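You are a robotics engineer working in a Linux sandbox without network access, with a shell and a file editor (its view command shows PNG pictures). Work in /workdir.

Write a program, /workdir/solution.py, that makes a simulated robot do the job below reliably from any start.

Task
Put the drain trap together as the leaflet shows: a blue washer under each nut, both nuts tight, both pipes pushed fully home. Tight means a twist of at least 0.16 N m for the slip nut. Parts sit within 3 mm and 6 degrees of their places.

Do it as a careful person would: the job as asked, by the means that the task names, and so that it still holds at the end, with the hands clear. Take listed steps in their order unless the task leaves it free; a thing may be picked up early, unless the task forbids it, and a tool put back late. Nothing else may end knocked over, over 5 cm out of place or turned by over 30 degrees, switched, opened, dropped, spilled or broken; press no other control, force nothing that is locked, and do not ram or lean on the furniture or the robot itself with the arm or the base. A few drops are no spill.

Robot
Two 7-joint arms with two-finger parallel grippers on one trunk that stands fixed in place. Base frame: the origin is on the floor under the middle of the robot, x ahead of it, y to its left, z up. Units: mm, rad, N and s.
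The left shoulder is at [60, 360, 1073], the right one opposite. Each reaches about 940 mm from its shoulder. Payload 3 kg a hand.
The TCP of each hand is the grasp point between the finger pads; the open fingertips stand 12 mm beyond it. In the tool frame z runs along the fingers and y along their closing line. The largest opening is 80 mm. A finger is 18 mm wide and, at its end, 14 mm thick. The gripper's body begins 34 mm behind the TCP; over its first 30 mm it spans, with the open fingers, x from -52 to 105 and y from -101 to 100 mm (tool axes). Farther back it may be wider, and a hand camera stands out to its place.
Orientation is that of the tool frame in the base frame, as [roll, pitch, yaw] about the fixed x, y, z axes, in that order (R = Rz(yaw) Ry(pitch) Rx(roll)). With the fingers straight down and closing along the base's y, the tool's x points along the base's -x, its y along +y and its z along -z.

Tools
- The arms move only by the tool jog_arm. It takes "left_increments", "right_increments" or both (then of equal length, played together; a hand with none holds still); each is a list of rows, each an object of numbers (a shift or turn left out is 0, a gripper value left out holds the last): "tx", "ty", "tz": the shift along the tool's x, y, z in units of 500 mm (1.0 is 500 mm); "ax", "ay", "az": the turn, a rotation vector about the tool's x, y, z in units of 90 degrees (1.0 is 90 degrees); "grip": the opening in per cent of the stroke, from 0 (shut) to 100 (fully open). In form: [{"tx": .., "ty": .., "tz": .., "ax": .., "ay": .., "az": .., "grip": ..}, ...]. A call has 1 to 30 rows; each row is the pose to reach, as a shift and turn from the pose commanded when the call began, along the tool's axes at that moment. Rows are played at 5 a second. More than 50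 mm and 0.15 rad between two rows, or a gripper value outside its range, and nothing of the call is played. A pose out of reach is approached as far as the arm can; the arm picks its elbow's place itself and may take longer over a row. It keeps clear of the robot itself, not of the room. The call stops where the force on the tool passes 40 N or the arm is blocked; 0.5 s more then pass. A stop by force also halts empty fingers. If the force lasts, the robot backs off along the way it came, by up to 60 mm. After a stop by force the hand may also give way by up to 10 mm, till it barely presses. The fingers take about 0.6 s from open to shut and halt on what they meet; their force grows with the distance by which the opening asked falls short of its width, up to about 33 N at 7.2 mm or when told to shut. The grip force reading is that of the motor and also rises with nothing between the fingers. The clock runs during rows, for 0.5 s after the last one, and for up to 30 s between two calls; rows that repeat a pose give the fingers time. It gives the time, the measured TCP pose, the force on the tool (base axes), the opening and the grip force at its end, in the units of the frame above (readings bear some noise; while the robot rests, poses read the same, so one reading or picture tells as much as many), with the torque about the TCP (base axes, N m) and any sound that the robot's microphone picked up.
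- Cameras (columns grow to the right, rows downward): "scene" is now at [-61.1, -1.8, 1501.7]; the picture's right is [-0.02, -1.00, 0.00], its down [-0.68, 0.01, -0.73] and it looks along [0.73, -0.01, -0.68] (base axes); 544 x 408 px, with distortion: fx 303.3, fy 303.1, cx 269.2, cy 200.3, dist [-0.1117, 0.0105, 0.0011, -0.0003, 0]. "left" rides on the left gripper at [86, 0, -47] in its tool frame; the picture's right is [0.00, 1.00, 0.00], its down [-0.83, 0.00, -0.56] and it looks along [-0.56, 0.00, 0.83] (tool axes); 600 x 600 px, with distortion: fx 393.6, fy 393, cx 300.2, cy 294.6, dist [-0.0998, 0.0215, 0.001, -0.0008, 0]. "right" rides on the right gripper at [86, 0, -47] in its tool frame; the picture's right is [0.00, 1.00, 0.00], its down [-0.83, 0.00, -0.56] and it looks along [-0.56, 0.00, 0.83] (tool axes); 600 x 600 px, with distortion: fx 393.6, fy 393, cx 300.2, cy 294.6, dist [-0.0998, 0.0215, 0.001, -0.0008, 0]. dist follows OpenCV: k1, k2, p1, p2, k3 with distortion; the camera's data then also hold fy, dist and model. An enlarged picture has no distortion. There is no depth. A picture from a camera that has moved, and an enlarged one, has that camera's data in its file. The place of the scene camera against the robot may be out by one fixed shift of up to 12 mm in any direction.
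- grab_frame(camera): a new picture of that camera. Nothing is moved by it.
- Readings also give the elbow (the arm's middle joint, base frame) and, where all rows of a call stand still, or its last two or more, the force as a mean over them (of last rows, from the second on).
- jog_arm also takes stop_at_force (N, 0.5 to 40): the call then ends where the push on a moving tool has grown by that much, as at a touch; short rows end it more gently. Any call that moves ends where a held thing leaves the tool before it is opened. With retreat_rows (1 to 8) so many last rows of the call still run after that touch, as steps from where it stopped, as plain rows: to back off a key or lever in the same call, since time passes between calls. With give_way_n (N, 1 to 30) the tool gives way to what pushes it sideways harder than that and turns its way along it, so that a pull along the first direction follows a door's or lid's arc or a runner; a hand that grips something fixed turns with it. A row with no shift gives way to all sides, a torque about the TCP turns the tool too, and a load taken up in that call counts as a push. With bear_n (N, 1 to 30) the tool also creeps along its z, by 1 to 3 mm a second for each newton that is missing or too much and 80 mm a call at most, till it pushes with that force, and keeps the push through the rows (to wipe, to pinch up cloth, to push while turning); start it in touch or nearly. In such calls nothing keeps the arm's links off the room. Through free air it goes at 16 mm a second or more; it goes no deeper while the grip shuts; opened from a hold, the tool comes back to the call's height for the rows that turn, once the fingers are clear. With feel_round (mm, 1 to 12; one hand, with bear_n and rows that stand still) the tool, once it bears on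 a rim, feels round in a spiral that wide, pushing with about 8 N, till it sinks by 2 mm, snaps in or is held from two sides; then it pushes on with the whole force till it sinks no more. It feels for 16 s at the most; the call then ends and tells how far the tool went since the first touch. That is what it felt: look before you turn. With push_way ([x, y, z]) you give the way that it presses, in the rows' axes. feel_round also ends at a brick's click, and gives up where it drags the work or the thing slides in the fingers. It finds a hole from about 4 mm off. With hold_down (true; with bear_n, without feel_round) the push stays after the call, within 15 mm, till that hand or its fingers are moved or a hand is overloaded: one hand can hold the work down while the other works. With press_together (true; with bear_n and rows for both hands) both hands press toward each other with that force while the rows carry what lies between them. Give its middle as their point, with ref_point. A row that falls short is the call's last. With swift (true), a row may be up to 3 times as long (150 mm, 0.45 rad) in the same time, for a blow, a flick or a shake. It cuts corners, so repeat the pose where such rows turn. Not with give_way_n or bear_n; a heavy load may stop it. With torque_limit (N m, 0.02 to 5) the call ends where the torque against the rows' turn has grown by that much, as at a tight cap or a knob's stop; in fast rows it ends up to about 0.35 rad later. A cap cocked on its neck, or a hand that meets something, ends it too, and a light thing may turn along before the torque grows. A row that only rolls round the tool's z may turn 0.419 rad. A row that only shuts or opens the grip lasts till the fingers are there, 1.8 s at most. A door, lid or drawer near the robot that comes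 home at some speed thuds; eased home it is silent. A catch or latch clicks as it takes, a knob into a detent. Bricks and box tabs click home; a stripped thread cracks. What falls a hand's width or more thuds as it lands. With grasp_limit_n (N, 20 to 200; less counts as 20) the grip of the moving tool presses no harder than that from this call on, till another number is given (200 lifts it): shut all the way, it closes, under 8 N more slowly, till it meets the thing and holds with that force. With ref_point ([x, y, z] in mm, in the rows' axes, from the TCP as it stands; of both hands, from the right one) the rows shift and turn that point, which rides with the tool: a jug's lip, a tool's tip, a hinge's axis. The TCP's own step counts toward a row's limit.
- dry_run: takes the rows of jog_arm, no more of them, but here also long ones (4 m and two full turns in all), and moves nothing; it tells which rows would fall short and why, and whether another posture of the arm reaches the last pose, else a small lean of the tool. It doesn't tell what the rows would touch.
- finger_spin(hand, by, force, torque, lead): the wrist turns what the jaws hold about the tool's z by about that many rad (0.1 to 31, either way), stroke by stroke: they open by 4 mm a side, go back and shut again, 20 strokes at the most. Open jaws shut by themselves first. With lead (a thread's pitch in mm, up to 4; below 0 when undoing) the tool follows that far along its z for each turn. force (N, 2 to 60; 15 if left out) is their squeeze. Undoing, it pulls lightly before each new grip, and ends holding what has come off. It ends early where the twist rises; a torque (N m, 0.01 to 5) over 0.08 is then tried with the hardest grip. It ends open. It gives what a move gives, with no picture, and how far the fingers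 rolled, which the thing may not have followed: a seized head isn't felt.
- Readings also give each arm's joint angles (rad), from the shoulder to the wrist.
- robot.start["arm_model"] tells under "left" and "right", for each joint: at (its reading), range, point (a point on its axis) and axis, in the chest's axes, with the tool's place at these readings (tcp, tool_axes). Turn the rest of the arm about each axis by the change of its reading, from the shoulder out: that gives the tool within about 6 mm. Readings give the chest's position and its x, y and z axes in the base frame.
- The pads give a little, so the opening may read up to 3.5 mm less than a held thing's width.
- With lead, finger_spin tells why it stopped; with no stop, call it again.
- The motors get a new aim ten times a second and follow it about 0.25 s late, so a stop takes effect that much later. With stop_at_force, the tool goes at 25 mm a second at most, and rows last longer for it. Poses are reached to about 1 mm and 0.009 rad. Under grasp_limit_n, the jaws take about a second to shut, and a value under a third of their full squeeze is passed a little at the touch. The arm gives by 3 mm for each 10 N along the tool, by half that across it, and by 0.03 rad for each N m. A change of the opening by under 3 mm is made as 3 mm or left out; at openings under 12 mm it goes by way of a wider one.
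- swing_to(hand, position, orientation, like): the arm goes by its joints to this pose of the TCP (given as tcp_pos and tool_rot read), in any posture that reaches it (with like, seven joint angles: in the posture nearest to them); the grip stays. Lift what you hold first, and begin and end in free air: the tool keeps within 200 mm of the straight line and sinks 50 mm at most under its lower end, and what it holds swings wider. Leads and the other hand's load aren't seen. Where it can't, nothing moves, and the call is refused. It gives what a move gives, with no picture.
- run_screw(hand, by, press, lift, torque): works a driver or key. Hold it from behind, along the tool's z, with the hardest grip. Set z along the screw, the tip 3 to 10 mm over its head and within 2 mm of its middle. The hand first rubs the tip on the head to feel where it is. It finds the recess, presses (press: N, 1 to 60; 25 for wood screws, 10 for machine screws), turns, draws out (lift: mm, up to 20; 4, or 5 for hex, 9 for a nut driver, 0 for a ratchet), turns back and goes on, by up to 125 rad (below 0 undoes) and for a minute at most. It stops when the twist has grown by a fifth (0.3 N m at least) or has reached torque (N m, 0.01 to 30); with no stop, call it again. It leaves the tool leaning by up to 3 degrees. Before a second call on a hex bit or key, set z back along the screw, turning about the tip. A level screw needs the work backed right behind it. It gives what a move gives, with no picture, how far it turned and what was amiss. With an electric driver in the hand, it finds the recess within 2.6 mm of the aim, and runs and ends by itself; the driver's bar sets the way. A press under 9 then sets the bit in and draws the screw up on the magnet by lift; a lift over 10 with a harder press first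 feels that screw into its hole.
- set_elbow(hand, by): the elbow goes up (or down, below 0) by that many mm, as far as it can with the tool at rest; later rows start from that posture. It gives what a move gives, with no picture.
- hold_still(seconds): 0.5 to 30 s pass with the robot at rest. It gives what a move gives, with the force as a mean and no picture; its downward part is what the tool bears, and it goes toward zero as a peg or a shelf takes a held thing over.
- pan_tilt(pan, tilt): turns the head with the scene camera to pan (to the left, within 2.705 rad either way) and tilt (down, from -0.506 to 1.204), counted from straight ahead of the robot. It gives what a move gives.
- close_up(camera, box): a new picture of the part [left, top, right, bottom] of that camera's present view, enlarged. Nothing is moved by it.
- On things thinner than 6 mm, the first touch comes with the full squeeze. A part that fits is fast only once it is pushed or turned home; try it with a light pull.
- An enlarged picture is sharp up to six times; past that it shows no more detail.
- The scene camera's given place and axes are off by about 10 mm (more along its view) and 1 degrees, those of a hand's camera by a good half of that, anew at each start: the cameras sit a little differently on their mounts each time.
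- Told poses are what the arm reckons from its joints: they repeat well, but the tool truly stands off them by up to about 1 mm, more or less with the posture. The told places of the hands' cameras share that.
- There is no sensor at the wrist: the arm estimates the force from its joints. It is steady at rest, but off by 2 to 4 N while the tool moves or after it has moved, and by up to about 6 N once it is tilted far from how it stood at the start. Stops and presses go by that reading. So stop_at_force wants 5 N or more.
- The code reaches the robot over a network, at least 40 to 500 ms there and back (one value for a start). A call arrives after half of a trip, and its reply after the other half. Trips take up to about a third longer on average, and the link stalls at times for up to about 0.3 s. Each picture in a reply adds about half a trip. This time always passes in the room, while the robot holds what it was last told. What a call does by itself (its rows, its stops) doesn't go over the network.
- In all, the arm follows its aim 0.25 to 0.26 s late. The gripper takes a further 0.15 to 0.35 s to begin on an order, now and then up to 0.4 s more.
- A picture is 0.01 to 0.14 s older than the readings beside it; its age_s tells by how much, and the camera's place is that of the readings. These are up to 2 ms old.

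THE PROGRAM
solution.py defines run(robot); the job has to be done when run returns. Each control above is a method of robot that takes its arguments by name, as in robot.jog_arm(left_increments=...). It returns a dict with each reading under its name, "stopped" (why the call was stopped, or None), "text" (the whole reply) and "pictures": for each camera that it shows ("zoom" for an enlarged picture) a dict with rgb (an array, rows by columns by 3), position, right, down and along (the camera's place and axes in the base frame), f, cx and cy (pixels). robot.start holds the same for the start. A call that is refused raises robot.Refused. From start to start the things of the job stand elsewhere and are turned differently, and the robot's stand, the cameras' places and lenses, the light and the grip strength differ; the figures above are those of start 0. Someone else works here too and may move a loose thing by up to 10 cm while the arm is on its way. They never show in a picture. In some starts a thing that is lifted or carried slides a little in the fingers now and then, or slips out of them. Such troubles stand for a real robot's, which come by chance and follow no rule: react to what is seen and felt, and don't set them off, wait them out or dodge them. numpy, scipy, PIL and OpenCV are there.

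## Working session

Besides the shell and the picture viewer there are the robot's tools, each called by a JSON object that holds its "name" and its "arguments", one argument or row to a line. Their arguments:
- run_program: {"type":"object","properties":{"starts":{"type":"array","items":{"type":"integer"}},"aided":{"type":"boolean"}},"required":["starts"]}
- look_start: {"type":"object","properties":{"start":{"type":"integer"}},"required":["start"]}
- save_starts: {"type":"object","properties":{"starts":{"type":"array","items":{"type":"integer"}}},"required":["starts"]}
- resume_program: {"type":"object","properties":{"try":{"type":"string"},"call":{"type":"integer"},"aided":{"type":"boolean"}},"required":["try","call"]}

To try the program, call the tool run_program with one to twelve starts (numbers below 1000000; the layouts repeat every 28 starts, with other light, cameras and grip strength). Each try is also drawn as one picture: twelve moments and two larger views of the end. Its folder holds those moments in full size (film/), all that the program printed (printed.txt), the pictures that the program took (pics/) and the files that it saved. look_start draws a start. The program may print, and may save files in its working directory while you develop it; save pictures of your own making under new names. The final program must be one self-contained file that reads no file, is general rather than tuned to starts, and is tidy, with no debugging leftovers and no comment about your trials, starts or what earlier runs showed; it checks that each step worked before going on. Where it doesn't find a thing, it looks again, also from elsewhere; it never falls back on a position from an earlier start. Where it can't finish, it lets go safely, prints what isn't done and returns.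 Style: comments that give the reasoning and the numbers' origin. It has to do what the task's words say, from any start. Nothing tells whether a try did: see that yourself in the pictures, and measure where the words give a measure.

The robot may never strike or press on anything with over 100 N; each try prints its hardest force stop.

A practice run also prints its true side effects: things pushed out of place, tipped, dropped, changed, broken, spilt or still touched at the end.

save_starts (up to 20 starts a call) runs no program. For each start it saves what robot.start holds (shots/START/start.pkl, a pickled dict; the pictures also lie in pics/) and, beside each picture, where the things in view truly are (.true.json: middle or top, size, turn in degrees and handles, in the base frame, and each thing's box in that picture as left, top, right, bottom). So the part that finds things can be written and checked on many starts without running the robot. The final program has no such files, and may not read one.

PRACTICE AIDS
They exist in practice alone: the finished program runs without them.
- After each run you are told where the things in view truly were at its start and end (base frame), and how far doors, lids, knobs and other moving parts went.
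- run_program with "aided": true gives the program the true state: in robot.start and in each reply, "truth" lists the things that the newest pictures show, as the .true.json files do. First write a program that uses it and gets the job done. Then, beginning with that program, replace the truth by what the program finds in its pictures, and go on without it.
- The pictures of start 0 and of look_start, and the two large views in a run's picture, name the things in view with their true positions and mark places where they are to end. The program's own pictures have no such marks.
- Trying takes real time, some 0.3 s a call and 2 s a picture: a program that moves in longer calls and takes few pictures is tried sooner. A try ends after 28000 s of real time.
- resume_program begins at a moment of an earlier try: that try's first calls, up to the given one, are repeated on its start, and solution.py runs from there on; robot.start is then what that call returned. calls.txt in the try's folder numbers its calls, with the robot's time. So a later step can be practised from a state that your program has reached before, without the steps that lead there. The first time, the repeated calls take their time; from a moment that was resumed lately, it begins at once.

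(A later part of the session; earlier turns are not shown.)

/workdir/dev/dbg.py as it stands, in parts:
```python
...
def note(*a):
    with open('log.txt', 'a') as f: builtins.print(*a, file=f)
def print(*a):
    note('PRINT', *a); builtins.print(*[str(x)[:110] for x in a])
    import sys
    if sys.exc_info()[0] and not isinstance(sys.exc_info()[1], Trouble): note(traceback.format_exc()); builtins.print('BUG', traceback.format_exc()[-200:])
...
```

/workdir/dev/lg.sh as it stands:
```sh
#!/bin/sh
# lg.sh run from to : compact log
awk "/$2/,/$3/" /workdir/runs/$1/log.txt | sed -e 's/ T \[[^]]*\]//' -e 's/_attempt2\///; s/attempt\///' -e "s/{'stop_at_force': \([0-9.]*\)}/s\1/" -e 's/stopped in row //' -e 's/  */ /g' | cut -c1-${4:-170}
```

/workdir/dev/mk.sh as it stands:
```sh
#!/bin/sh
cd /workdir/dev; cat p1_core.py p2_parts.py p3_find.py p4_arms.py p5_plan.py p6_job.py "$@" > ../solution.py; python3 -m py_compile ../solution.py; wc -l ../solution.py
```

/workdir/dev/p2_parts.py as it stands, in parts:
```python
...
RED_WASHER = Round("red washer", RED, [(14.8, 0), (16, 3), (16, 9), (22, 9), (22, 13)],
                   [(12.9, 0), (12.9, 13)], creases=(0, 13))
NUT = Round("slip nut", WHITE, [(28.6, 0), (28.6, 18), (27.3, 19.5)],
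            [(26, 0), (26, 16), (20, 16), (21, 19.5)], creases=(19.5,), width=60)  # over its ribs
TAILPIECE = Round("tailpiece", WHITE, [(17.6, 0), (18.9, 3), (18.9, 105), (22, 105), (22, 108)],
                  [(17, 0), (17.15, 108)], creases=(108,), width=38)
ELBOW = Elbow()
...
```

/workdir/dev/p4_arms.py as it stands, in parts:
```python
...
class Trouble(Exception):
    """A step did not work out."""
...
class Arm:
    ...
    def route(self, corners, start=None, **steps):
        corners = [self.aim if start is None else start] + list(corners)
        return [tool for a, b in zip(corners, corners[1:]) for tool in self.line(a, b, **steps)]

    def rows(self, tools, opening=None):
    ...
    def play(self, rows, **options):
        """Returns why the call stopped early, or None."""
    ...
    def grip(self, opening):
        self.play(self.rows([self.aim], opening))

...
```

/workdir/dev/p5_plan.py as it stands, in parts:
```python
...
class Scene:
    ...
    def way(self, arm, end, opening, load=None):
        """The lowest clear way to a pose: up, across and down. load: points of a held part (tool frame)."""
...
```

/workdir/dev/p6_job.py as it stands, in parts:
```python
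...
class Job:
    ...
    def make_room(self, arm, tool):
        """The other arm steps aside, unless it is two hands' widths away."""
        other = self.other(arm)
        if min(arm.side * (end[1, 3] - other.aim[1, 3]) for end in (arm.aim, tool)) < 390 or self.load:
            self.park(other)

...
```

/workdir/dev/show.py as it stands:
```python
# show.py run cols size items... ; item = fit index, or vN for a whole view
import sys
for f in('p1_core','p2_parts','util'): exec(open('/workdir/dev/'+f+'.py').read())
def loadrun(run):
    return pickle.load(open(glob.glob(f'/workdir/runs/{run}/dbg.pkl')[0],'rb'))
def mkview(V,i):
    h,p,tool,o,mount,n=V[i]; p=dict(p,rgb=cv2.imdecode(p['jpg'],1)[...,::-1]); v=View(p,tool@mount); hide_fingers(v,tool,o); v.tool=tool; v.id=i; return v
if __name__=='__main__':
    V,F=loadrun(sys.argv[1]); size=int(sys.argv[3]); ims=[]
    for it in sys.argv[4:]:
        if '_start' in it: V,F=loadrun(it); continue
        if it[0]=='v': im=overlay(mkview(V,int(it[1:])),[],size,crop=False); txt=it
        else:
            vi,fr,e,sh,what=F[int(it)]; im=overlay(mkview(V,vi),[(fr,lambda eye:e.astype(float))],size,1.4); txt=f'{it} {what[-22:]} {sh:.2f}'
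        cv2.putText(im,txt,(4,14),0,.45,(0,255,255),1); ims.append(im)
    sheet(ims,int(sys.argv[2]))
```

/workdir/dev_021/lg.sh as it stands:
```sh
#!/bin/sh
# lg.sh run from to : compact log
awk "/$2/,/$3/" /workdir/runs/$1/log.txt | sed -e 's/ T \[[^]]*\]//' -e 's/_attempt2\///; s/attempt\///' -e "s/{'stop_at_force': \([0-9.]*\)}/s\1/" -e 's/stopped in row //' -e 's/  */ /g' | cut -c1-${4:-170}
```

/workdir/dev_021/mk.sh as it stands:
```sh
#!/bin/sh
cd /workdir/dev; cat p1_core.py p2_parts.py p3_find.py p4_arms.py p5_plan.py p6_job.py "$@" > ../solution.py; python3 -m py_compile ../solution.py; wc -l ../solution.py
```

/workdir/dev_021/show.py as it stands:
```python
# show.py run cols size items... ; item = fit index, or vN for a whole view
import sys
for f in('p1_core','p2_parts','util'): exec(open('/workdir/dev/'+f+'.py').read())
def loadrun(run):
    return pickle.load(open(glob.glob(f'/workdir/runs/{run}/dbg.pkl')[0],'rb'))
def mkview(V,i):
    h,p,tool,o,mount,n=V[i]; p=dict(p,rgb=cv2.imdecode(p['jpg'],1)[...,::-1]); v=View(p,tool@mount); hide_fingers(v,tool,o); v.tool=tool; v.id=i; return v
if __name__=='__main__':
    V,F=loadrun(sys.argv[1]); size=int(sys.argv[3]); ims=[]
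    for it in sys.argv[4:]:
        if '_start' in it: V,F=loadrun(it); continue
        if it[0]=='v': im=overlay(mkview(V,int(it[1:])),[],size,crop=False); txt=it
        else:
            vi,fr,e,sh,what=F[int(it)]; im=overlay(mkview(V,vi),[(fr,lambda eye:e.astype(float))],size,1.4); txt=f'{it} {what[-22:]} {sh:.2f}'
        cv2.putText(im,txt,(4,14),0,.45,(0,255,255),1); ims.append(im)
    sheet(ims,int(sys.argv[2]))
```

```bash
cd /workdir/dev && cat > x_inj.py <<'E'
# practice only: let a part fall once on its way, to exercise the recovery
_travel=Job.travel
def _xtravel(self,arm,tool,opening=None):
    if not hasattr(self,'xs'):
        self.rng=np.random.default_rng(int(self.robot.start['pictures']['left']['rgb'].astype(int).sum()))
        self.xs=[ELBOW,[NUT,TAILPIECE,RED_WASHER][self.rng.integers(3)]]
    L=self.load
    if L and L.kind in self.xs and traceback.extract_stack()[-2].name=='lower':
        self.xs.remove(L.kind); self.make_room(arm,tool)
        tools=arm.route(self.scene.way(arm,tool,arm.opening,L.skin))[:28]; k=min(self.rng.integers(3,11),len(tools))
        note('DROP',L.kind.name,k,len(tools))
        arm.play(arm.rows(tools[:max(k-3,0)])+arm.rows(tools[max(k-3,0):k],L.kind.width+6)); arm.grip(L.kind.width+8); self.robot.hold_still(seconds=2)
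        raise Trouble('(let fall on purpose: '+L.kind.name+')')
    return _travel(self,arm,tool,opening)
Job.travel=_xtravel
E
./mk.sh dbg.py x_inj.py
```

```text
1904 ../solution.py
```

{"name": "run_program", "arguments": {
  "starts": [31,33,34,37,41,42,43,44,45,46,47,48],
  "aided": true
}}

```text
start 31: the program ran to its end; ended at 1621 s after 365 calls; force stops 0; side effects: tailpiece on the floor; picture: runs/024_start31/film.png
truly, at the start (base frame, mm): slip washer middle [668.0, 125.0, 770.0], turned -90.0 degrees; slip washer middle [668.0, -95.0, 770.0], turned -90.0 degrees; flanged tailpiece middle [829.0, 264.0, 812.0], turned -7.0 degrees; outlet elbow middle [813.0, -185.0, 815.0], turned -90.0 degrees; flange washer middle [600.0, 47.0, 764.0], turned -31.0 degrees; slip nut middle [678.0, 225.0, 768.0], turned -90.0 degrees; slip nut middle [701.0, -187.0, 768.0], turned -77.0 degrees; trap bend middle [793.0, 15.0, 832.0], turned -90.0 degrees; trap board middle [743.0, 15.0, 789.0], turned -90.0 degrees
truly, at the end (base frame, mm): slip washer middle [793.0, -30.0, 877.0], turned -107.0 degrees; slip washer middle [794.0, 61.0, 907.0], turned -75.0 degrees; flanged tailpiece middle [649.0, 553.0, 21.0], turned 173.0 degrees; outlet elbow middle [813.0, -185.0, 815.0], turned -90.0 degrees; flange washer middle [600.0, 47.0, 764.0], turned -31.0 degrees; slip nut middle [794.0, 60.0, 905.0], turned -106.0 degrees; slip nut middle [793.0, -30.0, 875.0], turned -52.0 degrees
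(let fall on purpose: tailpiece)
no tailpiece was found
no tailpiece was found
no tailpiece was found
no grasp reaches the tailpiece
no tailpiece was found
no tailpiece was found
Giving up: 7 attempts failed
Not done: fit the tailpiece at the high mouth
Not done: fit the outlet elbow at the low mouth
Not done: fit the red washer at the high mouth
Not done: align the outlet elbow at the low mouth

start 33: the program ran to its end; ended at 677 s after 268 calls; force stops 0; side effects: wall elbow is still touched; picture: runs/024_start33/film.png
truly, at the start (base frame, mm): slip washer middle [668.0, 175.0, 770.0], turned -90.0 degrees; slip washer middle [668.0, -45.0, 770.0], turned -90.0 degrees; flanged tailpiece middle [748.0, 211.0, 812.0], turned 96.0 degrees; outlet elbow middle [813.0, -135.0, 815.0], turned -90.0 degrees; flange washer middle [684.0, 74.0, 764.0], turned -147.0 degrees; slip nut middle [583.0, 166.0, 764.0], turned 111.0 degrees; slip nut middle [701.0, -142.0, 768.0], turned -81.0 degrees; trap bend middle [793.0, 65.0, 832.0], turned -90.0 degrees; trap board middle [743.0, 65.0, 789.0], turned -90.0 degrees
truly, at the end (base frame, mm): slip washer middle [792.0, 20.0, 877.0], turned -107.0 degrees; flanged tailpiece middle [794.0, 110.0, 930.0], turned 86.0 degrees; outlet elbow middle [763.0, 100.0, 1194.0], turned 133.0 degrees; flange washer middle [684.0, 74.0, 764.0], turned -147.0 degrees; slip nut middle [793.0, 110.0, 905.0], turned 28.0 degrees; slip nut middle [793.0, 20.0, 875.0], turned -73.0 degrees; trap bend middle [793.0, 65.0, 832.0], turned -90.0 degrees; trap board middle [743.0, 65.0, 789.0], turned -90.0 degrees
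(let fall on purpose: outlet elbow)
OpenCV(4.12.0) /io/opencv/modules/imgproc/src/imgwarp.cpp:1703: error: (-215:Assertion failed) !_map1.empty() 
BUG        ^^^^^^^^^^^^^^^^^^^^^^^^^^^^^^^^^^^^^^^^^^^^^^^^^^
cv2.error: OpenCV(4.12.0) /io/opencv/modules/imgproc/src/imgwarp.cpp:1703: error: (-215:Assertion failed) !_map1.empty() in function 'remap'


the right hand did not get through: stopped in row 5 (right hand): the arm was blocked; the commanded pose is 
the right hand did not get through: stopped in row 4 (right hand): the arm was blocked; the commanded pose is 
the right hand did not get through: stopped in row 4 (right hand): the arm was blocked; the commanded pose is 
the right hand did not get through: stopped in row 4 (right hand): the arm was blocked; the commanded pose is 
the right hand did not get through: stopped in row 4 (right hand): the arm was blocked; the commanded pose is 
Giving up: 7 attempts failed
The hands may not be clear: the right hand did not get through: stopped in row 4 (right hand): the arm was blo
Not done: fit the outlet elbow at the low mouth
Not done: fit the red washer at the high mouth
Not done: align the outlet elbow at the low mouth

start 34: the program ran to its end; ended at 881 s after 423 calls; force stops 0; side effects: none; picture: runs/024_start34/film.png
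truly, at the start (base frame, mm): slip washer middle [668.0, 25.0, 770.0], turned -90.0 degrees; slip washer middle [668.0, -195.0, 770.0], turned -90.0 degrees; flanged tailpiece middle [767.0, 212.0, 794.0], turned 89.0 degrees; outlet elbow middle [813.0, -285.0, 815.0], turned -90.0 degrees; flange washer middle [885.0, -260.0, 764.0], turned -25.0 degrees; slip nut middle [582.0, -108.0, 763.0], turned -107.0 degrees; slip nut middle [742.0, -299.0, 768.0], turned -23.0 degrees
truly, at the end (base frame, mm): flanged tailpiece middle [794.0, -39.0, 930.0], turned 68.0 degrees; outlet elbow middle [793.0, -170.0, 902.0], turned -90.0 degrees; flange washer middle [920.0, -243.0, 746.0], turned -82.0 degrees; slip nut middle [793.0, -130.0, 875.0], turned -59.0 degrees; slip nut middle [793.0, -40.0, 905.0], turned -6.0 degrees
(let fall on purpose: outlet elbow)
the right hand did not get through: stopped in row 5 (right hand): the held thing left the tool; the commanded
the red washer had to be fetched with the outlet elbow
the red washer had to be fetched with the outlet elbow
the red washer had to be fetched with the outlet elbow
the red washer had to be fetched with the outlet elbow
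the red washer had to be fetched with the outlet elbow
the red washer had to be fetched with the outlet elbow
Giving up: 7 attempts failed
Not done: fit the red washer at the high mouth
Not done: align the outlet elbow at the low mouth

start 37: the program ran to its end; ended at 827 s after 263 calls; force stops 0; side effects: tailpiece on the floor; picture: runs/024_start37/film.png
truly, at the start (base frame, mm): slip washer middle [668.0, 75.0, 770.0], turned -90.0 degrees; slip washer middle [668.0, -145.0, 770.0], turned -90.0 degrees; flanged tailpiece middle [736.0, 87.0, 812.0], turned -176.0 degrees; outlet elbow middle [813.0, -235.0, 815.0], turned -90.0 degrees; flange washer middle [695.0, -11.0, 764.0], turned -169.0 degrees; slip nut middle [600.0, 114.0, 768.0], turned -178.0 degrees; slip nut middle [744.0, -197.0, 768.0], turned 14.0 degrees
truly, at the end (base frame, mm): slip washer middle [794.0, 10.0, 907.0], turned -89.0 degrees; slip washer middle [793.0, -80.0, 877.0], turned -80.0 degrees; flanged tailpiece middle [720.0, 675.0, 21.0], turned 3.0 degrees; outlet elbow middle [813.0, -235.0, 815.0], turned -90.0 degrees; flange washer middle [695.0, -11.0, 764.0], turned -169.0 degrees; slip nut middle [793.0, -80.0, 875.0], turned -169.0 degrees; slip nut middle [793.0, 10.0, 905.0], turned 39.0 degrees
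the tailpiece is not seen in the fingers
no grasp reaches the tailpiece
no grasp reaches the tailpiece
the tailpiece is no longer where it was seen
no grasp reaches the tailpiece
no grasp reaches the tailpiece
no grasp reaches the tailpiece
Giving up: 7 attempts failed
Not done: fit the tailpiece at the high mouth
Not done: fit the outlet elbow at the low mouth
Not done: fit the red washer at the high mouth
Not done: align the outlet elbow at the low mouth

start 41: the program ran to its end; ended at 972 s after 399 calls; force stops 0; side effects: none; picture: runs/024_start41/film.png
truly, at the start (base frame, mm): slip washer middle [668.0, 175.0, 770.0], turned -90.0 degrees; slip washer middle [668.0, -45.0, 770.0], turned -90.0 degrees; flanged tailpiece middle [715.0, 314.0, 812.0], turned -139.0 degrees; outlet elbow middle [813.0, -135.0, 815.0], turned -90.0 degrees; flange washer middle [697.0, 83.0, 764.0], turned 76.0 degrees; slip nut middle [599.0, 187.0, 768.0], turned -96.0 degrees; slip nut middle [739.0, -159.0, 768.0], turned 151.0 degrees
truly, at the end (base frame, mm): slip washer middle [793.0, 19.0, 877.0], turned -124.0 degrees; slip washer middle [793.0, 110.0, 907.0], turned -76.0 degrees; flanged tailpiece middle [793.0, 110.0, 930.0], turned -25.0 degrees; outlet elbow middle [793.0, -20.0, 902.0], turned -90.0 degrees; flange washer middle [794.0, 110.0, 982.0], turned 54.0 degrees; slip nut middle [793.0, 20.0, 875.0], turned -128.0 degrees; slip nut middle [793.0, 110.0, 905.0], turned 148.0 degrees
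(let fall on purpose: tailpiece)
the left hand did not get through: stopped in row 4 (left hand): the held thing left the tool; the commanded p
(let fall on purpose: outlet elbow)
the outlet elbow is not seen in the fingers
the other hand can't take the outlet elbow over
The trap is together.

start 42: the program ran to its end; ended at 717 s after 315 calls; force stops 0; side effects: none; picture: runs/024_start42/film.png
truly, at the start (base frame, mm): slip washer middle [668.0, 125.0, 770.0], turned -90.0 degrees; slip washer middle [668.0, -95.0, 770.0], turned -90.0 degrees; flanged tailpiece middle [771.0, 152.0, 812.0], turned 60.0 degrees; outlet elbow middle [813.0, -185.0, 815.0], turned -90.0 degrees; flange washer middle [666.0, 60.0, 764.0], turned -172.0 degrees; slip nut middle [678.0, 225.0, 768.0], turned -90.0 degrees; slip nut middle [730.0, -202.0, 768.0], turned -111.0 degrees
truly, at the end (base frame, mm): slip washer middle [794.0, 60.0, 907.0], turned -54.0 degrees; slip washer middle [794.0, -30.0, 877.0], turned -96.0 degrees; flanged tailpiece middle [794.0, 61.0, 930.0], turned 66.0 degrees; outlet elbow middle [794.0, -70.0, 902.0], turned -90.0 degrees; flange washer middle [794.0, 61.0, 982.0], turned -168.0 degrees; slip nut middle [793.0, 60.0, 905.0], turned -96.0 degrees; slip nut middle [793.0, -30.0, 875.0], turned -103.0 degrees
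the slip nut is no longer where it was seen
(let fall on purpose: outlet elbow)
(let fall on purpose: red washer)
The trap is together.

start 43: the program ran to its end; ended at 677 s after 319 calls; force stops 0; side effects: none; picture: runs/024_start43/film.png
truly, at the start (base frame, mm): slip washer middle [668.0, 125.0, 770.0], turned -90.0 degrees; slip washer middle [668.0, -95.0, 770.0], turned -90.0 degrees; flanged tailpiece middle [766.0, 303.0, 794.0], turned -79.0 degrees; outlet elbow middle [813.0, -185.0, 815.0], turned -90.0 degrees; flange washer middle [621.0, -14.0, 764.0], turned 72.0 degrees; slip nut middle [654.0, 210.0, 768.0], turned 27.0 degrees; slip nut middle [712.0, -198.0, 768.0], turned 167.0 degrees; trap bend middle [793.0, 15.0, 832.0], turned -90.0 degrees; trap board middle [743.0, 15.0, 789.0], turned -90.0 degrees
truly, at the end (base frame, mm): slip washer middle [793.0, 60.0, 907.0], turned -91.0 degrees; slip washer middle [793.0, -31.0, 877.0], turned -92.0 degrees; flanged tailpiece middle [794.0, 60.0, 930.0], turned -98.0 degrees; outlet elbow middle [793.0, -71.0, 902.0], turned -90.0 degrees; flange washer middle [794.0, 60.0, 982.0], turned 73.0 degrees; slip nut middle [793.0, 60.0, 905.0], turned 26.0 degrees; slip nut middle [793.0, -30.0, 875.0], turned -160.0 degrees
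(let fall on purpose: outlet elbow)
the red washer is no longer where it was seen
(let fall on purpose: red washer)
The trap is together.

start 44: the program ran to its end; ended at 834 s after 337 calls; force stops 0; side effects: none; picture: runs/024_start44/film.png
truly, at the start (base frame, mm): slip washer middle [668.0, 25.0, 770.0], turned -90.0 degrees; slip washer middle [668.0, -195.0, 770.0], turned -90.0 degrees; flanged tailpiece middle [741.0, 252.0, 761.0], turned 175.0 degrees; outlet elbow middle [813.0, -285.0, 815.0], turned -90.0 degrees; flange washer middle [645.0, 94.0, 764.0], turned -155.0 degrees; slip nut middle [581.0, 6.0, 763.0], turned 20.0 degrees; slip nut middle [706.0, -290.0, 768.0], turned -4.0 degrees; trap bend middle [793.0, -85.0, 832.0], turned -90.0 degrees; trap board middle [743.0, -85.0, 789.0], turned -90.0 degrees
truly, at the end (base frame, mm): slip washer middle [793.0, -40.0, 907.0], turned -54.0 degrees; slip washer middle [793.0, -130.0, 877.0], turned -69.0 degrees; flanged tailpiece middle [793.0, -41.0, 930.0], turned 3.0 degrees; outlet elbow middle [793.0, -171.0, 902.0], turned -90.0 degrees; flange washer middle [793.0, -41.0, 982.0], turned -171.0 degrees; slip nut middle [793.0, -40.0, 905.0], turned -130.0 degrees; slip nut middle [793.0, -130.0, 875.0], turned 36.0 degrees
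(let fall on purpose: slip nut)
(let fall on purpose: outlet elbow)
The trap is together.

start 45: the program ran to its end; ended at 725 s after 249 calls; force stops 0; side effects: none; picture: runs/024_start45/film.png
truly, at the start (base frame, mm): slip washer middle [668.0, 125.0, 770.0], turned -90.0 degrees; slip washer middle [668.0, -95.0, 770.0], turned -90.0 degrees; flanged tailpiece middle [794.0, 303.0, 794.0], turned 106.0 degrees; outlet elbow middle [813.0, -185.0, 815.0], turned -90.0 degrees; flange washer middle [578.0, -110.0, 754.0], turned -52.0 degrees; slip nut middle [582.0, 225.0, 763.0], turned -67.0 degrees; slip nut middle [730.0, -198.0, 768.0], turned 124.0 degrees
truly, at the end (base frame, mm): slip washer middle [794.0, 60.0, 907.0], turned -92.0 degrees; slip washer middle [793.0, -29.0, 877.0], turned -92.0 degrees; flanged tailpiece middle [938.0, 54.0, 761.0], turned -27.0 degrees; outlet elbow middle [813.0, -185.0, 815.0], turned -90.0 degrees; flange washer middle [578.0, -110.0, 754.0], turned -52.0 degrees; slip nut middle [794.0, 60.0, 905.0], turned 167.0 degrees; slip nut middle [793.0, -30.0, 875.0], turned 152.0 degrees
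(let fall on purpose: tailpiece)
no grasp reaches the tailpiece
no grasp reaches the tailpiece
no grasp reaches the tailpiece
no grasp reaches the tailpiece
no grasp reaches the tailpiece
no grasp reaches the tailpiece
Giving up: 7 attempts failed
Not done: fit the tailpiece at the high mouth
Not done: fit the outlet elbow at the low mouth
Not done: fit the red washer at the high mouth
Not done: align the outlet elbow at the low mouth

start 46: the program ran to its end; ended at 1281 s after 657 calls; force stops 0; side effects: none; picture: runs/024_start46/film.png
truly, at the start (base frame, mm): slip washer middle [668.0, 175.0, 770.0], turned -90.0 degrees; slip washer middle [668.0, -45.0, 770.0], turned -90.0 degrees; flanged tailpiece middle [753.0, 178.0, 812.0], turned 91.0 degrees; outlet elbow middle [813.0, -135.0, 815.0], turned -90.0 degrees; flange washer middle [600.0, 101.0, 764.0], turned 121.0 degrees; slip nut middle [632.0, 268.0, 768.0], turned -119.0 degrees; slip nut middle [723.0, -122.0, 768.0], turned -116.0 degrees
truly, at the end (base frame, mm): slip washer middle [794.0, 20.0, 877.0], turned -129.0 degrees; slip washer middle [794.0, 111.0, 907.0], turned -69.0 degrees; flanged tailpiece middle [793.0, 111.0, 930.0], turned 88.0 degrees; outlet elbow middle [794.0, -20.0, 902.0], turned -89.0 degrees; flange washer middle [793.0, 111.0, 982.0], turned 110.0 degrees; slip nut middle [793.0, 20.0, 875.0], turned -161.0 degrees; slip nut middle [793.0, 110.0, 905.0], turned -127.0 degrees
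(let fall on purpose: outlet elbow)
the other hand can't take the outlet elbow over
the other hand can't take the outlet elbow over
the other hand can't take the outlet elbow over
the other hand can't take the outlet elbow over
no red washer was found
(let fall on purpose: red washer)
The trap is together.

start 47: the program ran to its end; ended at 835 s after 361 calls; force stops 0; side effects: none; picture: runs/024_start47/film.png
truly, at the start (base frame, mm): slip washer middle [668.0, 225.0, 770.0], turned -90.0 degrees; slip washer middle [668.0, 5.0, 770.0], turned -90.0 degrees; flanged tailpiece middle [819.0, 406.0, 794.0], turned 122.0 degrees; outlet elbow middle [813.0, -85.0, 815.0], turned -90.0 degrees; flange washer middle [640.0, 118.0, 764.0], turned -94.0 degrees; slip nut middle [678.0, 325.0, 768.0], turned -90.0 degrees; slip nut middle [719.0, -105.0, 768.0], turned -63.0 degrees; trap bend middle [793.0, 115.0, 832.0], turned -90.0 degrees
truly, at the end (base frame, mm): slip washer middle [794.0, 70.0, 877.0], turned -119.0 degrees; slip washer middle [793.0, 161.0, 907.0], turned -77.0 degrees; flanged tailpiece middle [793.0, 160.0, 930.0], turned -18.0 degrees; outlet elbow middle [794.0, 30.0, 902.0], turned -90.0 degrees; flange washer middle [793.0, 160.0, 982.0], turned -98.0 degrees; slip nut middle [793.0, 70.0, 875.0], turned -147.0 degrees; slip nut middle [793.0, 160.0, 905.0], turned -54.0 degrees
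(let fall on purpose: tailpiece)
(let fall on purpose: outlet elbow)
the outlet elbow is not seen in the fingers
the outlet elbow lies the other way round
The trap is together.

start 48: the program ran to its end; ended at 2055 s after 2662 calls; force stops 1, the hardest at 40 N; side effects: none; picture: runs/024_start48/film.png
truly, at the start (base frame, mm): slip washer middle [668.0, 25.0, 770.0], turned -90.0 degrees; slip washer middle [668.0, -195.0, 770.0], turned -90.0 degrees; flanged tailpiece middle [722.0, 203.0, 794.0], turned -166.0 degrees; outlet elbow middle [813.0, -285.0, 815.0], turned -90.0 degrees; flange washer middle [628.0, -96.0, 764.0], turned -80.0 degrees; slip nut middle [619.0, 105.0, 768.0], turned 104.0 degrees; slip nut middle [732.0, -274.0, 768.0], turned 9.0 degrees; trap bend middle [793.0, -85.0, 832.0], turned -90.0 degrees; trap board middle [743.0, -85.0, 789.0], turned -90.0 degrees
truly, at the end (base frame, mm): flanged tailpiece middle [793.0, -39.0, 930.0], turned 55.0 degrees; outlet elbow middle [793.0, -170.0, 902.0], turned -90.0 degrees; flange washer middle [630.0, -98.0, 764.0], turned -174.0 degrees; slip nut middle [793.0, -130.0, 875.0], turned 105.0 degrees; slip nut middle [793.0, -40.0, 905.0], turned 20.0 degrees
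(let fall on purpose: tailpiece)
(let fall on purpose: outlet elbow)
the other hand can't take the red washer over
the other hand can't take the red washer over
the other hand can't take the red washer over
the other hand can't take the red washer over
the other hand can't take the red washer over
the other hand can't take the red washer over
the other hand can't take the red washer over
Giving up: 7 attempts failed
Not done: fit the red washer at the high mouth
Not done: align the outlet elbow at the low mouth
```

```bash
cd /workdir/dev; ./lg.sh 024_start37 "STEP.*fit tailpiece" "no grasp" 170 | head -50
```

```text
STEP 180 fit tailpiece high real 1035
 182 446.3 pick/_xtravel/travel/move l [734.5, 86.8, 896.3] y-18.2 t20.1 F [1.1, 1.6, -1.4] E [306.0, 300.2, 1280.1] o 53.6 0.1 
 fit 58 view 42 tailpiece [735.6 86.92 757.97] d [-0.33 0.6 -0.01] axis [0.04 0.03] yaw 1.6 share 0.92
 184 448.4 fit/take/pick/move l [734.8, 87.9, 866.1] y-18.2 t20.1 F [-0.5, 0.2, 0.8] E [315.9, 295.8, 1265.1] o 53.6 0.0 
 fit 59 view 43 tailpiece [735.75 86.95 757.92] d [ 0.12 -0.01 -0.04] axis [-0.01 0.04] yaw 1.6 share 0.98
 186 450.8 fit/take/pick/feel l s7.0 [734.9, 86.7, 846.4] y-18.2 t20.1 F [-0.6, 0.8, -0.2] E [323.0, 291.9, 1255.0] o 53.6 0.0 
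 187 452.2 fit/take/pick/grip l [734.9, 86.7, 846.4] y-18.2 t20.1 F [-0.5, 0.8, -0.2] E [323.0, 291.9, 1255.0] o 37.4 38.2 
 188 453.9 pick/lift/rise/move l [734.8, 87.0, 895.6] y-18.2 t20.1 F [-0.4, 1.3, -1.8] E [304.9, 298.9, 1279.9] o 37.1 36.2 
 TRUE flanged tailpiece [740.0, 85.0, 850.0] yaw -158.0 tilt 20 [788.0, 911.0]
 fit 60 view 44 tailpiece [734.31 86.2 807.08] d [-1.34 -1.08 -0.04] axis [1.34 0.9 ] yaw 1.6 share 0.24
 fit 61 view 44 tailpiece [745.79 83.67 809.43] d [10.14 -3.61 2.31] axis [-3.13 0.99] yaw 1.6 share 0.35
PRINT the tailpiece is not seen in the fingers
 190 456.5 let_go/lift/rise/move l [734.6, 87.0, 945.6] y-18.2 t20.1 F [1.1, -0.9, -1.3] E [288.0, 305.1, 1299.8] o 36.8 38.1 
 TRUE flanged tailpiece [740.0, 85.0, 900.0] yaw -158.0 tilt 20 [838.0, 961.0]
 191 458.7 put_back/_xtravel/travel/move l [734.5, 86.5, 896.7] y-18.2 t20.1 F [0.2, -1.0, 0.4] E [305.0, 298.0, 1279.9] o 36.8 38.2 
 TRUE flanged tailpiece [740.0, 85.0, 851.0] yaw -158.0 tilt 20 [789.0, 912.0]
 192 462.5 let_go/put_back/feel l s7.0 [735.2, 86.3, 860.9] y-18.3 t20.1 F [-0.2, 0.6, 1.6] E [317.1, 292.1, 1262.0] o 36.8 37.7 STOP 15 (left hand): the force on the too
 TRUE flanged tailpiece [740.0, 84.0, 815.0] yaw -158.0 tilt 20 [753.0, 876.0]
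 193 463.8 let_go/put_back/release/grip l [735.5, 87.4, 861.0] y-18.2 t20.1 F [1.0, 0.6, 1.4] E [316.9, 292.9, 1263.1] o 69.6 0.1 
 TRUE flanged tailpiece [698.0, 104.0, 783.0] yaw -93.0 tilt 91 [751.0, 815.0]
 194 465.5 put_back/release/rise/move l [734.9, 86.8, 910.6] y-18.2 t20.1 F [0.2, 0.5, -0.4] E [300.0, 300.0, 1286.0] o 69.6 0.0 ['heard: thud']
 TRUE flanged tailpiece [751.0, 557.0, 36.0] yaw 161.0 tilt 98 [0.0, 72.0]
 195 466.8 let_go/grip l [734.9, 86.7, 910.6] y-18.2 t20.1 F [0.1, 0.4, -0.5] E [300.0, 300.0, 1286.0] o 79.8 0.2 ['heard: thud']
 TRUE flanged tailpiece [720.0, 675.0, 21.0] yaw 3.0 tilt 88 [-9.0, 50.0]
 196 468.6 let_go/rise/move l [734.8, 86.6, 960.8] y-18.2 t20.1 F [-0.6, -0.6, 0.7] E [283.0, 305.0, 1305.2] o 79.8 0.1 
 197 471.8 survey/_xtravel/travel/move l [621.5, 162.3, 1137.7] y-14.8 t0.4 F [0.6, 0.3, -1.2] E [171.1, 329.9, 1379.1] o 79.8 0.0 
 199 475.5 survey/_xtravel/travel/move r [623.8, -236.0, 1138.5] y14.9 t0.3 F [0.3, 0.2, -2.0] E [156.1, -340.1, 1385.0] o 80.0 0.0 
 201 479.3 survey/_xtravel/travel/move r [764.1, -325.6, 1098.2] y70.0 t0.1 F [0.3, 1.0, -1.5] E [284.9, -359.1, 1309.9] o 80.0 0.1 
 203 483.0 survey/_xtravel/travel/move l [761.7, 255.1, 1098.4] y-69.8 t0.1 F [2.6, -0.9, -0.3] E [291.0, 352.8, 1304.1] o 79.8 0.1 
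find_parts [45, 46, 47, 48] 97s
 red washer [695.41 -11.27 764.39] [-0.01 -0. 1. ]
 outlet elbow [ 813.15 -228.14 827.3 ] [-0. -0.05 1. ]
 tailpiece [ 934.09 -242.24 774.17] [ 0.16 -0.97 -0.19]
PRINT no grasp reaches the tailpiece
```

```bash
cd /workdir/dev && python3 show.py 024_start37 4 400 v43 v44 61 v47; grep -h -B4 "not seen in the fingers" ../runs/024_start4[17]/log.txt | cut -c1-200; grep -h "TRUE" ../runs/024_start37/log.txt | tail -1;  python3 - <<'E'
import json,glob
print(open(sorted(glob.glob('/workdir/shots/9/**/*.true.json',recursive=True))[0]).read()[:900])
E
```

```text
    fit 88 view 72 outlet_elbow [ 646.59   77.67 1031.35] d [0. 0. 0.] axis [-10.92 -19.07] yaw 4.6 share 0.00
    fit 89 view 72 outlet_elbow [ 646.6    92.88 1024.39] d [ 0.01 15.2  -6.95] axis [-10.87 -29.85] yaw 3.8 share 0.00
  288 701.2 take/<genexpr>/hand_over/grip l  [626.0, 192.9, 983.2] y-72.5 t88.1 F [-4.3, -0.5, 3.0] T [0.5, -0.03, 0.33] E [265.0, 414.0, 1321.0] o 53.8 0.0  
  289 703.6 take/<genexpr>/hand_over/move l  [615.7, 322.7, 987.0] y-72.4 t88.1 F [-3.5, -2.5, 1.3] T [0.27, -0.09, 0.35] E [253.9, 454.1, 1318.0] o 53.8 0.0  
PRINT the outlet elbow is not seen in the fingers
--
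    fit 89 view 68 outlet_elbow [ 601.66  155.78 1037.86] d [ 1.27  2.69 -2.78] axis [ 41.95 -20.33] yaw -124.7 share 0.32
    fit 90 view 68 outlet_elbow [ 601.22  156.72 1039.58] d [ 0.83  3.62 -1.05] axis [ 41.23 -18.71] yaw -123.8 share 0.29
  260 582.6 take/<genexpr>/hand_over/grip l  [667.1, 245.2, 1090.9] y-170.0 t57.7 F [1.5, -0.8, -1.1] T [0.04, 0.0, -0.4] E [267.0, 486.2, 1292.0] o 54.1 0.1  
  261 585.0 take/<genexpr>/hand_over/move l  [707.9, 347.4, 1160.3] y-169.9 t57.7 F [2.4, 2.0, -1.6] T [-0.22, 0.03, -0.32] E [300.0, 496.0, 1247.1] o 54.1 0.0  
PRINT the outlet elbow is not seen in the fingers
      TRUE flanged tailpiece [720.0, 675.0, 21.0] yaw 3.0 tilt 88 [-9.0, 50.0]
{"time_s": 0.0, "things": [{"name": "slip washer", "centre": [668.0, 75.0, 770.0], "size": [46.0, 46.0, 8.0], "yaw": -90.0, "tilt": 0, "foot_top_z": [766.0, 774.0], "box": [220, 263, 258, 296]}, {"name": "slip washer", "centre": [668.0, -145.0, 770.0], "size": [46.0, 46.0, 8.0], "yaw": -90.0, "tilt": 0, "foot_top_z": [766.0, 774.0], "box": [47, 263, 85, 297]}, {"name": "flanged tailpiece", "centre": [736.0, 87.0, 812.0], "size": [44.0, 44.0, 108.0], "yaw": -176.0, "tilt": 0, "foot_top_z": [758.0, 866.0], "box": [224, 307, 269, 391]}, {"name": "outlet elbow", "centre": [813.0, -235.0, 815.0], "size": [114.0, 38.0, 116.0], "yaw": -90.0, "tilt": 3, "foot_top_z": [753.0, 876.0], "box": [-21, 349, 83, 426]}, {"name": "flange washer", "centre": [695.0, -11.0, 764.0], "size": [44.0, 44.0, 13.0], "yaw": -169.0, "tilt": 0, "foot_top_z": [758.0, 771.0], "box": [156, 282, 192, 313]}, {"name": "slip
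```

View /workdir/pics/m.png

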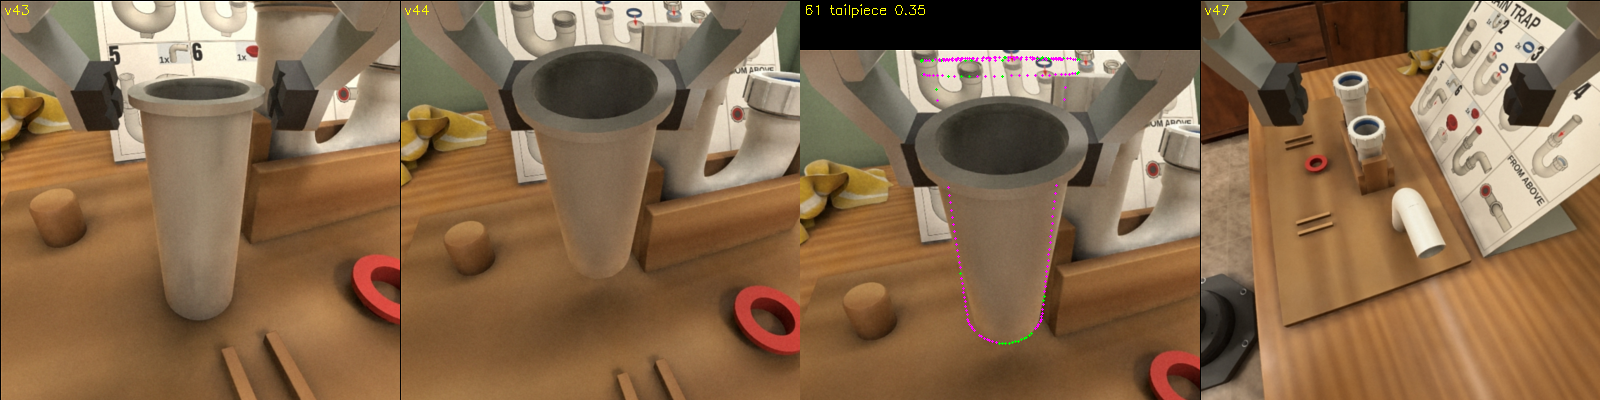

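```bash
cd /workdir/dev && ./lg.sh 024_start33 "DROP" "END" 160 | grep -v "survey\|^ File\|^ *\^\|return" | awk '/find_parts/{p=1} p' | head -48; echo; grep -h "cannot follow" ../runs/024_start4[68]/log.txt | sed -e 's/\[.*slack [-0-9]*//' -e 's/row [0-9, ]*//g' -e 's/[0-9.]\+ \(mm\|deg\|rad\)/N/g' | cut -c1-150 | sort | uniq -c | sort -rn | head -12
```

```text
find_parts [52, 53, 54, 55] 50s
 red washer [684.82 73.4 765.09] [0. 0. 1.]
 230 573.5 travel/make_room/park/move r [460.4, -430.1, 1112.2] y0.1 t0.1 F [-0.1, -0.5, -0.3] E [-5.9, -342.9, 1391.9] o 80.0 0.0 
 233 581.8 travel/make_room/park/move l [459.7, 430.4, 1113.3] y-0.2 t0.1 F [-1.0, 3.0, -1.9] E [-7.9, 357.8, 1392.0] o 80.0 0.0 
find_parts [52, 53, 54, 55, 56, 57] 133s
 outlet elbow [804.88 -96.64 797.95] [ 0.17 -0.71 0.68]
 red washer [684.9 73.75 765.02] [-0.01 0. 1. ]
 237 622.1 pick/_xtravel/travel/move r [808.5, -124.2, 862.7] y76.0 t23.7 F [-0.1, 0.7, 0.2] E [370.0, -375.8, 1175.2] o 54.0 0.1 
 fit 75 view 58 outlet_elbow [797.85 -25.87 771.03] d [-0.2 -0.2 -0.17] axis [ 9.93 -40.8 ] yaw -103.9 share 0.97
 fit 76 view 58 outlet_elbow [ 797.66 -163.38 769.38] d [-0.1 -0.34 -0.66] axis [ 9.93 39.86] yaw 103.3 share 0.95
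 239 624.3 fit/take/pick/move r [807.0, -123.6, 832.6] y76.0 t23.7 F [0.2, 0.3, -0.3] E [374.1, -374.1, 1159.9] o 54.0 0.0 
 fit 77 view 59 outlet_elbow [797.88 -25.36 771.41] d [0.03 0.51 0.38] axis [ 9.89 -41.05] yaw -104.0 share 0.79
 241 626.8 fit/take/pick/feel r s7.0 [807.0, -123.7, 812.6] y76.1 t24.2 F [-0.7, -1.2, -0.8] E [377.9, -373.9, 1148.2] o 54.0 0.1 
 242 628.3 fit/take/pick/grip r [807.0, -123.7, 812.6] y76.1 t24.2 F [-0.7, -1.4, -0.7] E [377.9, -373.9, 1148.2] o 36.4 44.3 
 243 630.1 pick/lift/rise/move r [807.3, -124.2, 862.9] y76.1 t24.2 F [-0.9, 1.1, -1.8] E [368.9, -377.1, 1175.7] o 36.4 44.3 
 TRUE outlet elbow [801.0, -94.0, 835.0] yaw -104.0 tilt 48 [751.0, 918.0]
 fit 78 view 60 outlet_elbow [797.36 -26.13 820.81] d [-0.82 -0.27 -0.89] axis [ 10.21 -40.57] yaw -103.9 share 0.87
 fit 79 view 60 outlet_elbow [797.37 -26.14 820.82] d [-0.81 -0.28 -0.89] axis [ 10.22 -40.58] yaw -103.9 share 0.88
 247 638.5 hand_over/_xtravel/travel/move r [619.2, 39.7, 962.6] y28.1 t96.6 F [-1.1, -1.8, -2.2] E [349.0, -505.0, 1025.0] o 36.4 44.0 
 TRUE outlet elbow [629.0, 73.0, 986.0] yaw 133.0 tilt 124 [908.0, 1064.0]
 248 644.6 take/<genexpr>/hand_over/move l [622.4, 213.8, 1018.9] y-39.8 t96.4 F [-1.9, 7.0, 1.6] E [242.1, 347.0, 1344.0] o 54.0 0.0 
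 TRUE outlet elbow [629.0, 72.0, 986.0] yaw 133.0 tilt 124 [908.0, 1064.0]
 fit 80 view 61 outlet_elbow [ 662.29 96.55 1042.06] d [ 0.18 -1. 0.35] axis [-12.35 -45.49] yaw 132.7 share 0.92
 fit 81 view 61 outlet_elbow [ 662.3 96.58 1042.07] d [ 0.18 -0.97 0.36] axis [-12.34 -45.49] yaw 132.7 share 0.92
 250 647.4 take/<genexpr>/hand_over/move l [647.3, 125.4, 1028.9] y-40.0 t95.9 F [-2.9, 5.7, 2.0] E [246.0, 321.0, 1339.0] o 54.0 0.1 
 251 650.0 take/<genexpr>/hand_over/feel l s11.0 [658.0, 87.7, 1033.6] y-40.0 t95.9 F [-2.5, 6.0, 1.3] E [248.9, 309.0, 1334.2] o 54.0 0.2 
 252 651.8 take/<genexpr>/hand_over/grip l [658.3, 88.0, 1033.5] y-40.5 t96.1 F [-1.8, 5.1, -0.3] E [250.0, 309.0, 1334.0] o 37.2 44.2 
 253 653.1 take/<genexpr>/hand_over/grip r [619.1, 39.7, 962.5] y28.2 t96.7 F [-2.7, -1.8, -1.1] E [349.1, -505.0, 1024.0] o 54.4 0.0 
 254 655.7 take/<genexpr>/hand_over/move r [583.0, -84.3, 948.3] y28.2 t96.7 F [-1.6, -1.5, -1.9] E [284.0, -593.9, 1114.9] o 54.4 0.0 
PRINT OpenCV(4.12.0) /io/opencv/modules/imgproc/src/imgwarp.cpp:1703: error: (-215:Assertion failed) !_map1.empty() in function 'remap'

Traceback (most recent call last):
cv2.error: OpenCV(4.12.0) /io/opencv/modules/imgproc/src/imgwarp.cpp:1703: error: (-215:Assertion failed) !_map1.empty() in function 'remap'

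    632    cannot follow left  left hand would fall short: (: the arm would meet the other arm; short by N and N; no clear posture reaches the last pose from 
    327    cannot follow right  right hand would fall short: (: the arm would meet the other arm; short by N and N; no clear posture reaches the last pose fro
    273    cannot follow right  right hand would fall short: (: joint 1 at its end (1 is at the shoulder); short by N and N; another posture of the arm reache
     54    cannot follow left  left hand would fall short: (: joint 7 at its end (1 is at the shoulder); short by N and N; no clear posture reaches the last p
     19    cannot follow left  left hand would fall short: (: joint 7 at its end (1 is at the shoulder); short by N and N; another posture of the arm reaches 
     16    cannot follow left  left hand would fall short: (: joint 5, 7 at its end (1 is at the shoulder); short by N and N; another posture of the arm reach
      9    cannot follow right  right hand would fall short: (: joint 7 at its end (1 is at the shoulder); short by N and N; no clear posture reaches the last
      7    cannot follow right  right hand would fall short: (: joint 1, 7 at its end (1 is at the shoulder); short by N and N; another posture of the arm rea
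      7    cannot follow left  left hand would fall short: (: joint 2, 5, 7 at its end (1 is at the shoulder); short by N and N; another posture of the arm re
      6    cannot follow right  right hand would fall short: (: the arm is stretched; short by N and N; no clear posture reaches the last pose from here)
      6    cannot follow left  left hand would fall short: (: the arm is stretched; short by N and N; another posture of the arm reaches the last pose)
      4    cannot follow left  left hand would fall short: (: the arm is stretched; short by N and N; no clear posture reaches the last pose from here)
```

```bash
cd /workdir/dev && ./lg.sh 024_start33 "cv2.error" "END" 190 | head -9; echo; ./lg.sh 024_start46 "DROP outlet" "PRINT the other" 170 | grep -v survey | awk '/find_parts/{p=1} p' | awk '/cannot follow/{n++; if(n>3) next} 1' | head -22; echo; grep -h -B3 -A3 "force on the tool pass\|40 N" ../runs/024_start48/log.txt | cut -c1-260 | head; grep "TRUE flange washer" ../runs/024_start48/log.txt | head -3; python3 show.py 024_start33 4 380 v61 v62 024_start41 v72 024_start47 89
```

```text
cv2.error: OpenCV(4.12.0) /io/opencv/modules/imgproc/src/imgwarp.cpp:1703: error: (-215:Assertion failed) !_map1.empty() in function 'remap'


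 256 658.4 let_go/lift/rise/move l [681.0, 93.3, 1067.9] y-40.5 t96.0 F [-0.9, 5.2, 0.8] E [246.9, 311.9, 1336.9] o 37.2 43.9 
 TRUE outlet elbow [652.0, 78.0, 1020.0] yaw 133.0 tilt 124 [942.0, 1098.0]
 257 660.5 travel/make_room/park/move r [577.2, -99.9, 956.2] y26.9 t91.9 F [-1.2, -0.8, -1.2] E [271.0, -598.2, 1145.9] o 80.0 0.0 STOP 5 (right hand): the arm was blocked; the commanded po
 TRUE outlet elbow [651.0, 77.0, 1021.0] yaw 133.0 tilt 124 [943.0, 1099.0]
PRINT the right hand did not get through: 5 (right hand): the arm was blocked; the commanded pose is now the measured one
 258 662.2 let_go/lift/rise/move l [702.9, 97.2, 1102.5] y-40.5 t96.0 F [-2.3, 5.6, 0.8] E [245.9, 315.0, 1338.1] o 37.2 43.4 ['the right forearm leant on something, up to 6 N', 'stops so fa

find_parts [52, 53, 54, 55] 55s
 red washer [600.15 101.69 763.99] [-0.01 0.01 1. ]
 outlet elbow [ 624.44 -170.52 779.46] [-0.73 0.68 -0.04]
 228 509.9 can_reach/make_room/park/move r [460.0, -429.3, 1112.4] y-0.0 t0.3 F [0.4, 0.6, -0.2] E [-10.8, -371.1, 1392.0] o 79.9 0.0 
 230 516.1 pick/_xtravel/travel/move l [656.0, -161.4, 835.6] y-42.4 t3.8 F [-2.7, 0.2, 0.0] E [309.8, 163.9, 1147.0] o 54.0 0.0 
 fit 75 view 56 outlet_elbow [ 696.65 -195.34 775.18] d [ 0.52 0.52 -8.56] axis [-41.92 39.05] yaw -133.0 share 1.00
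 fit 76 view 56 outlet_elbow [ 559.55 -200.27 775.27] d [-0.01 -0.07 -0.08] axis [39. 41.97] yaw -42.9 share 1.00
 232 517.9 fit/take/pick/move l [656.6, -157.9, 798.9] y-42.9 t0.1 F [-3.4, 0.1, -0.3] E [317.0, 162.1, 1112.0] o 54.0 0.1 
 fit 77 view 57 outlet_elbow [ 696.91 -195.36 775.07] d [ 0.27 -0.02 -0.11] axis [-41.91 39.07] yaw -133.0 share 0.99
 234 519.8 fit/take/pick/feel l s7.0 [656.7, -158.2, 778.8] y-42.9 t0.2 F [-1.5, 0.0, -0.5] E [316.7, 160.2, 1097.2] o 54.0 0.0 
 235 521.0 fit/take/pick/grip l [656.7, -158.2, 778.9] y-42.9 t0.2 F [-1.5, 0.1, -0.4] E [316.7, 160.2, 1097.2] o 36.6 39.4 
 236 522.5 pick/lift/rise/move l [656.5, -158.0, 828.7] y-42.9 t0.2 F [-2.7, -0.4, -1.0] E [314.9, 164.0, 1131.0] o 36.6 38.8 
 TRUE outlet elbow [626.0, -184.0, 827.0] yaw -43.0 tilt 90 [808.0, 846.0]
 fit 78 view 58 outlet_elbow [ 696.74 -195.16 824.98] d [-0.01 -0.04 0.1 ] axis [-41.98 39. ] yaw -132.9 share 1.00
 fit 79 view 58 outlet_elbow [ 696.74 -195.18 824.95] d [-0.01 -0.06 0.08] axis [-41.96 39.01] yaw -132.9 share 1.00
 cannot follow right [ 648.46 41.86 1024.84] y191 t51 slack 189 right hand would fall short: row 5, 6, 7, 8 (row 5: the arm would meet the other arm; short by 15.0 mm and
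 cannot follow right [ 657.36 41.86 1019.31] y182 t50 slack 145 right hand would fall short: row 5, 6, 7, 8 (row 5: the arm would meet the other arm; short by 58.0 mm and
 cannot follow right [ 638.21 41.86 1027. ] y200 t58 slack 225 right hand would fall short: row 6, 7, 8, 9 (row 6: the arm would meet the other arm; short by 34.0 mm and 
PRINT the other hand can't take the outlet elbow over

  1648 1475.5 put_back/_xtravel/travel/move r  [628.2, -99.8, 820.1] y27.3 t0.1 F [1.0, -0.9, -2.8] T [0.35, -0.06, 0.24] E [353.0, -450.1, 1186.0] o 42.6 36.1  
      TRUE flange washer [628.0, -100.0, 814.0] yaw -172.0 tilt 0 [808.0, 821.0]
  1649 1480.2 attempt/let_go/put_back/feel r {'stop_at_force': 7.0} [628.8, -100.2, 770.2] y27.3 t0.0 F [-0.4, -1.3, 1.9] T [0.27, -0.29, 0.04] E [364.0, -444.0, 1160.2] o 42.6 35.5  
  1650 1481.4 let_go/put_back/release/grip r  [628.9, -100.4, 770.1] y26.8 t0.0 F [0.6, 0.4, -1.7] T [0.12, -0.07, 0.02] E [364.0, -444.0, 1160.2] o 75.6 0.0 STOP stopped in row 1 (right hand): the force on the tool passed its limit at 40 N (the readings are f
      TRUE flange washer [629.0, -100.0, 764.0] yaw -172.0 tilt 0 [758.0, 771.0]
  1651 1483.3 put_back/release/rise/move r  [628.7, -100.1, 820.1] y26.8 t0.0 F [-0.3, -0.2, -2.2] T [0.31, -0.29, -0.11] E [352.9, -449.9, 1186.0] o 50.8 0.1  ['stops so far: 1, the hardest at 40 N']
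      TRUE outlet elbow [793.0, -170.0, 902.0] yaw -90.0 tilt 4 [841.0, 964.0]
  1652 1484.5 _attempt2/attempt/let_go/grip r  [628.8, -100.1, 820.2] y26.8 t0.0 F [-0.1, -0.2, -2.2] T [0.31, -0.27, -0.1] E [352.9, -449.9, 1186.0] o 60.9 0.1  ['stops so far: 1, the hardest at 40 N']
  1653 1486.4 attempt/let_go/rise/move r  [629.0, -100.1, 870.0] y26.8 t0.0 F [1.0, -0.9, -3.0] T [0.24, -0.06, 0.08] E [340.9, -455.0, 1208.9] o 60.9 0.0  ['stops so far: 1, the hardest at 40 N']
  1654 1490.7 survey/_xtravel/travel/move r  [622.4, -285.6, 1137.8] y15.0 t0.2 F [0.3, -0.6, -1.6] T [0.26, -0.12, 0.16] E [209.0, -527.9, 1310.0] o 79.8 0.0  ['stops so far: 1, the hardest at 40 N']
      TRUE flange washer [628.0, -96.0, 764.0] yaw -80.0 tilt 0 [758.0, 771.0]
      TRUE flange washer [628.0, -97.0, 765.0] yaw -80.0 tilt 2 [758.0, 773.0]
      TRUE flange washer [628.0, -97.0, 815.0] yaw -80.0 tilt 2 [807.0, 822.0]
```

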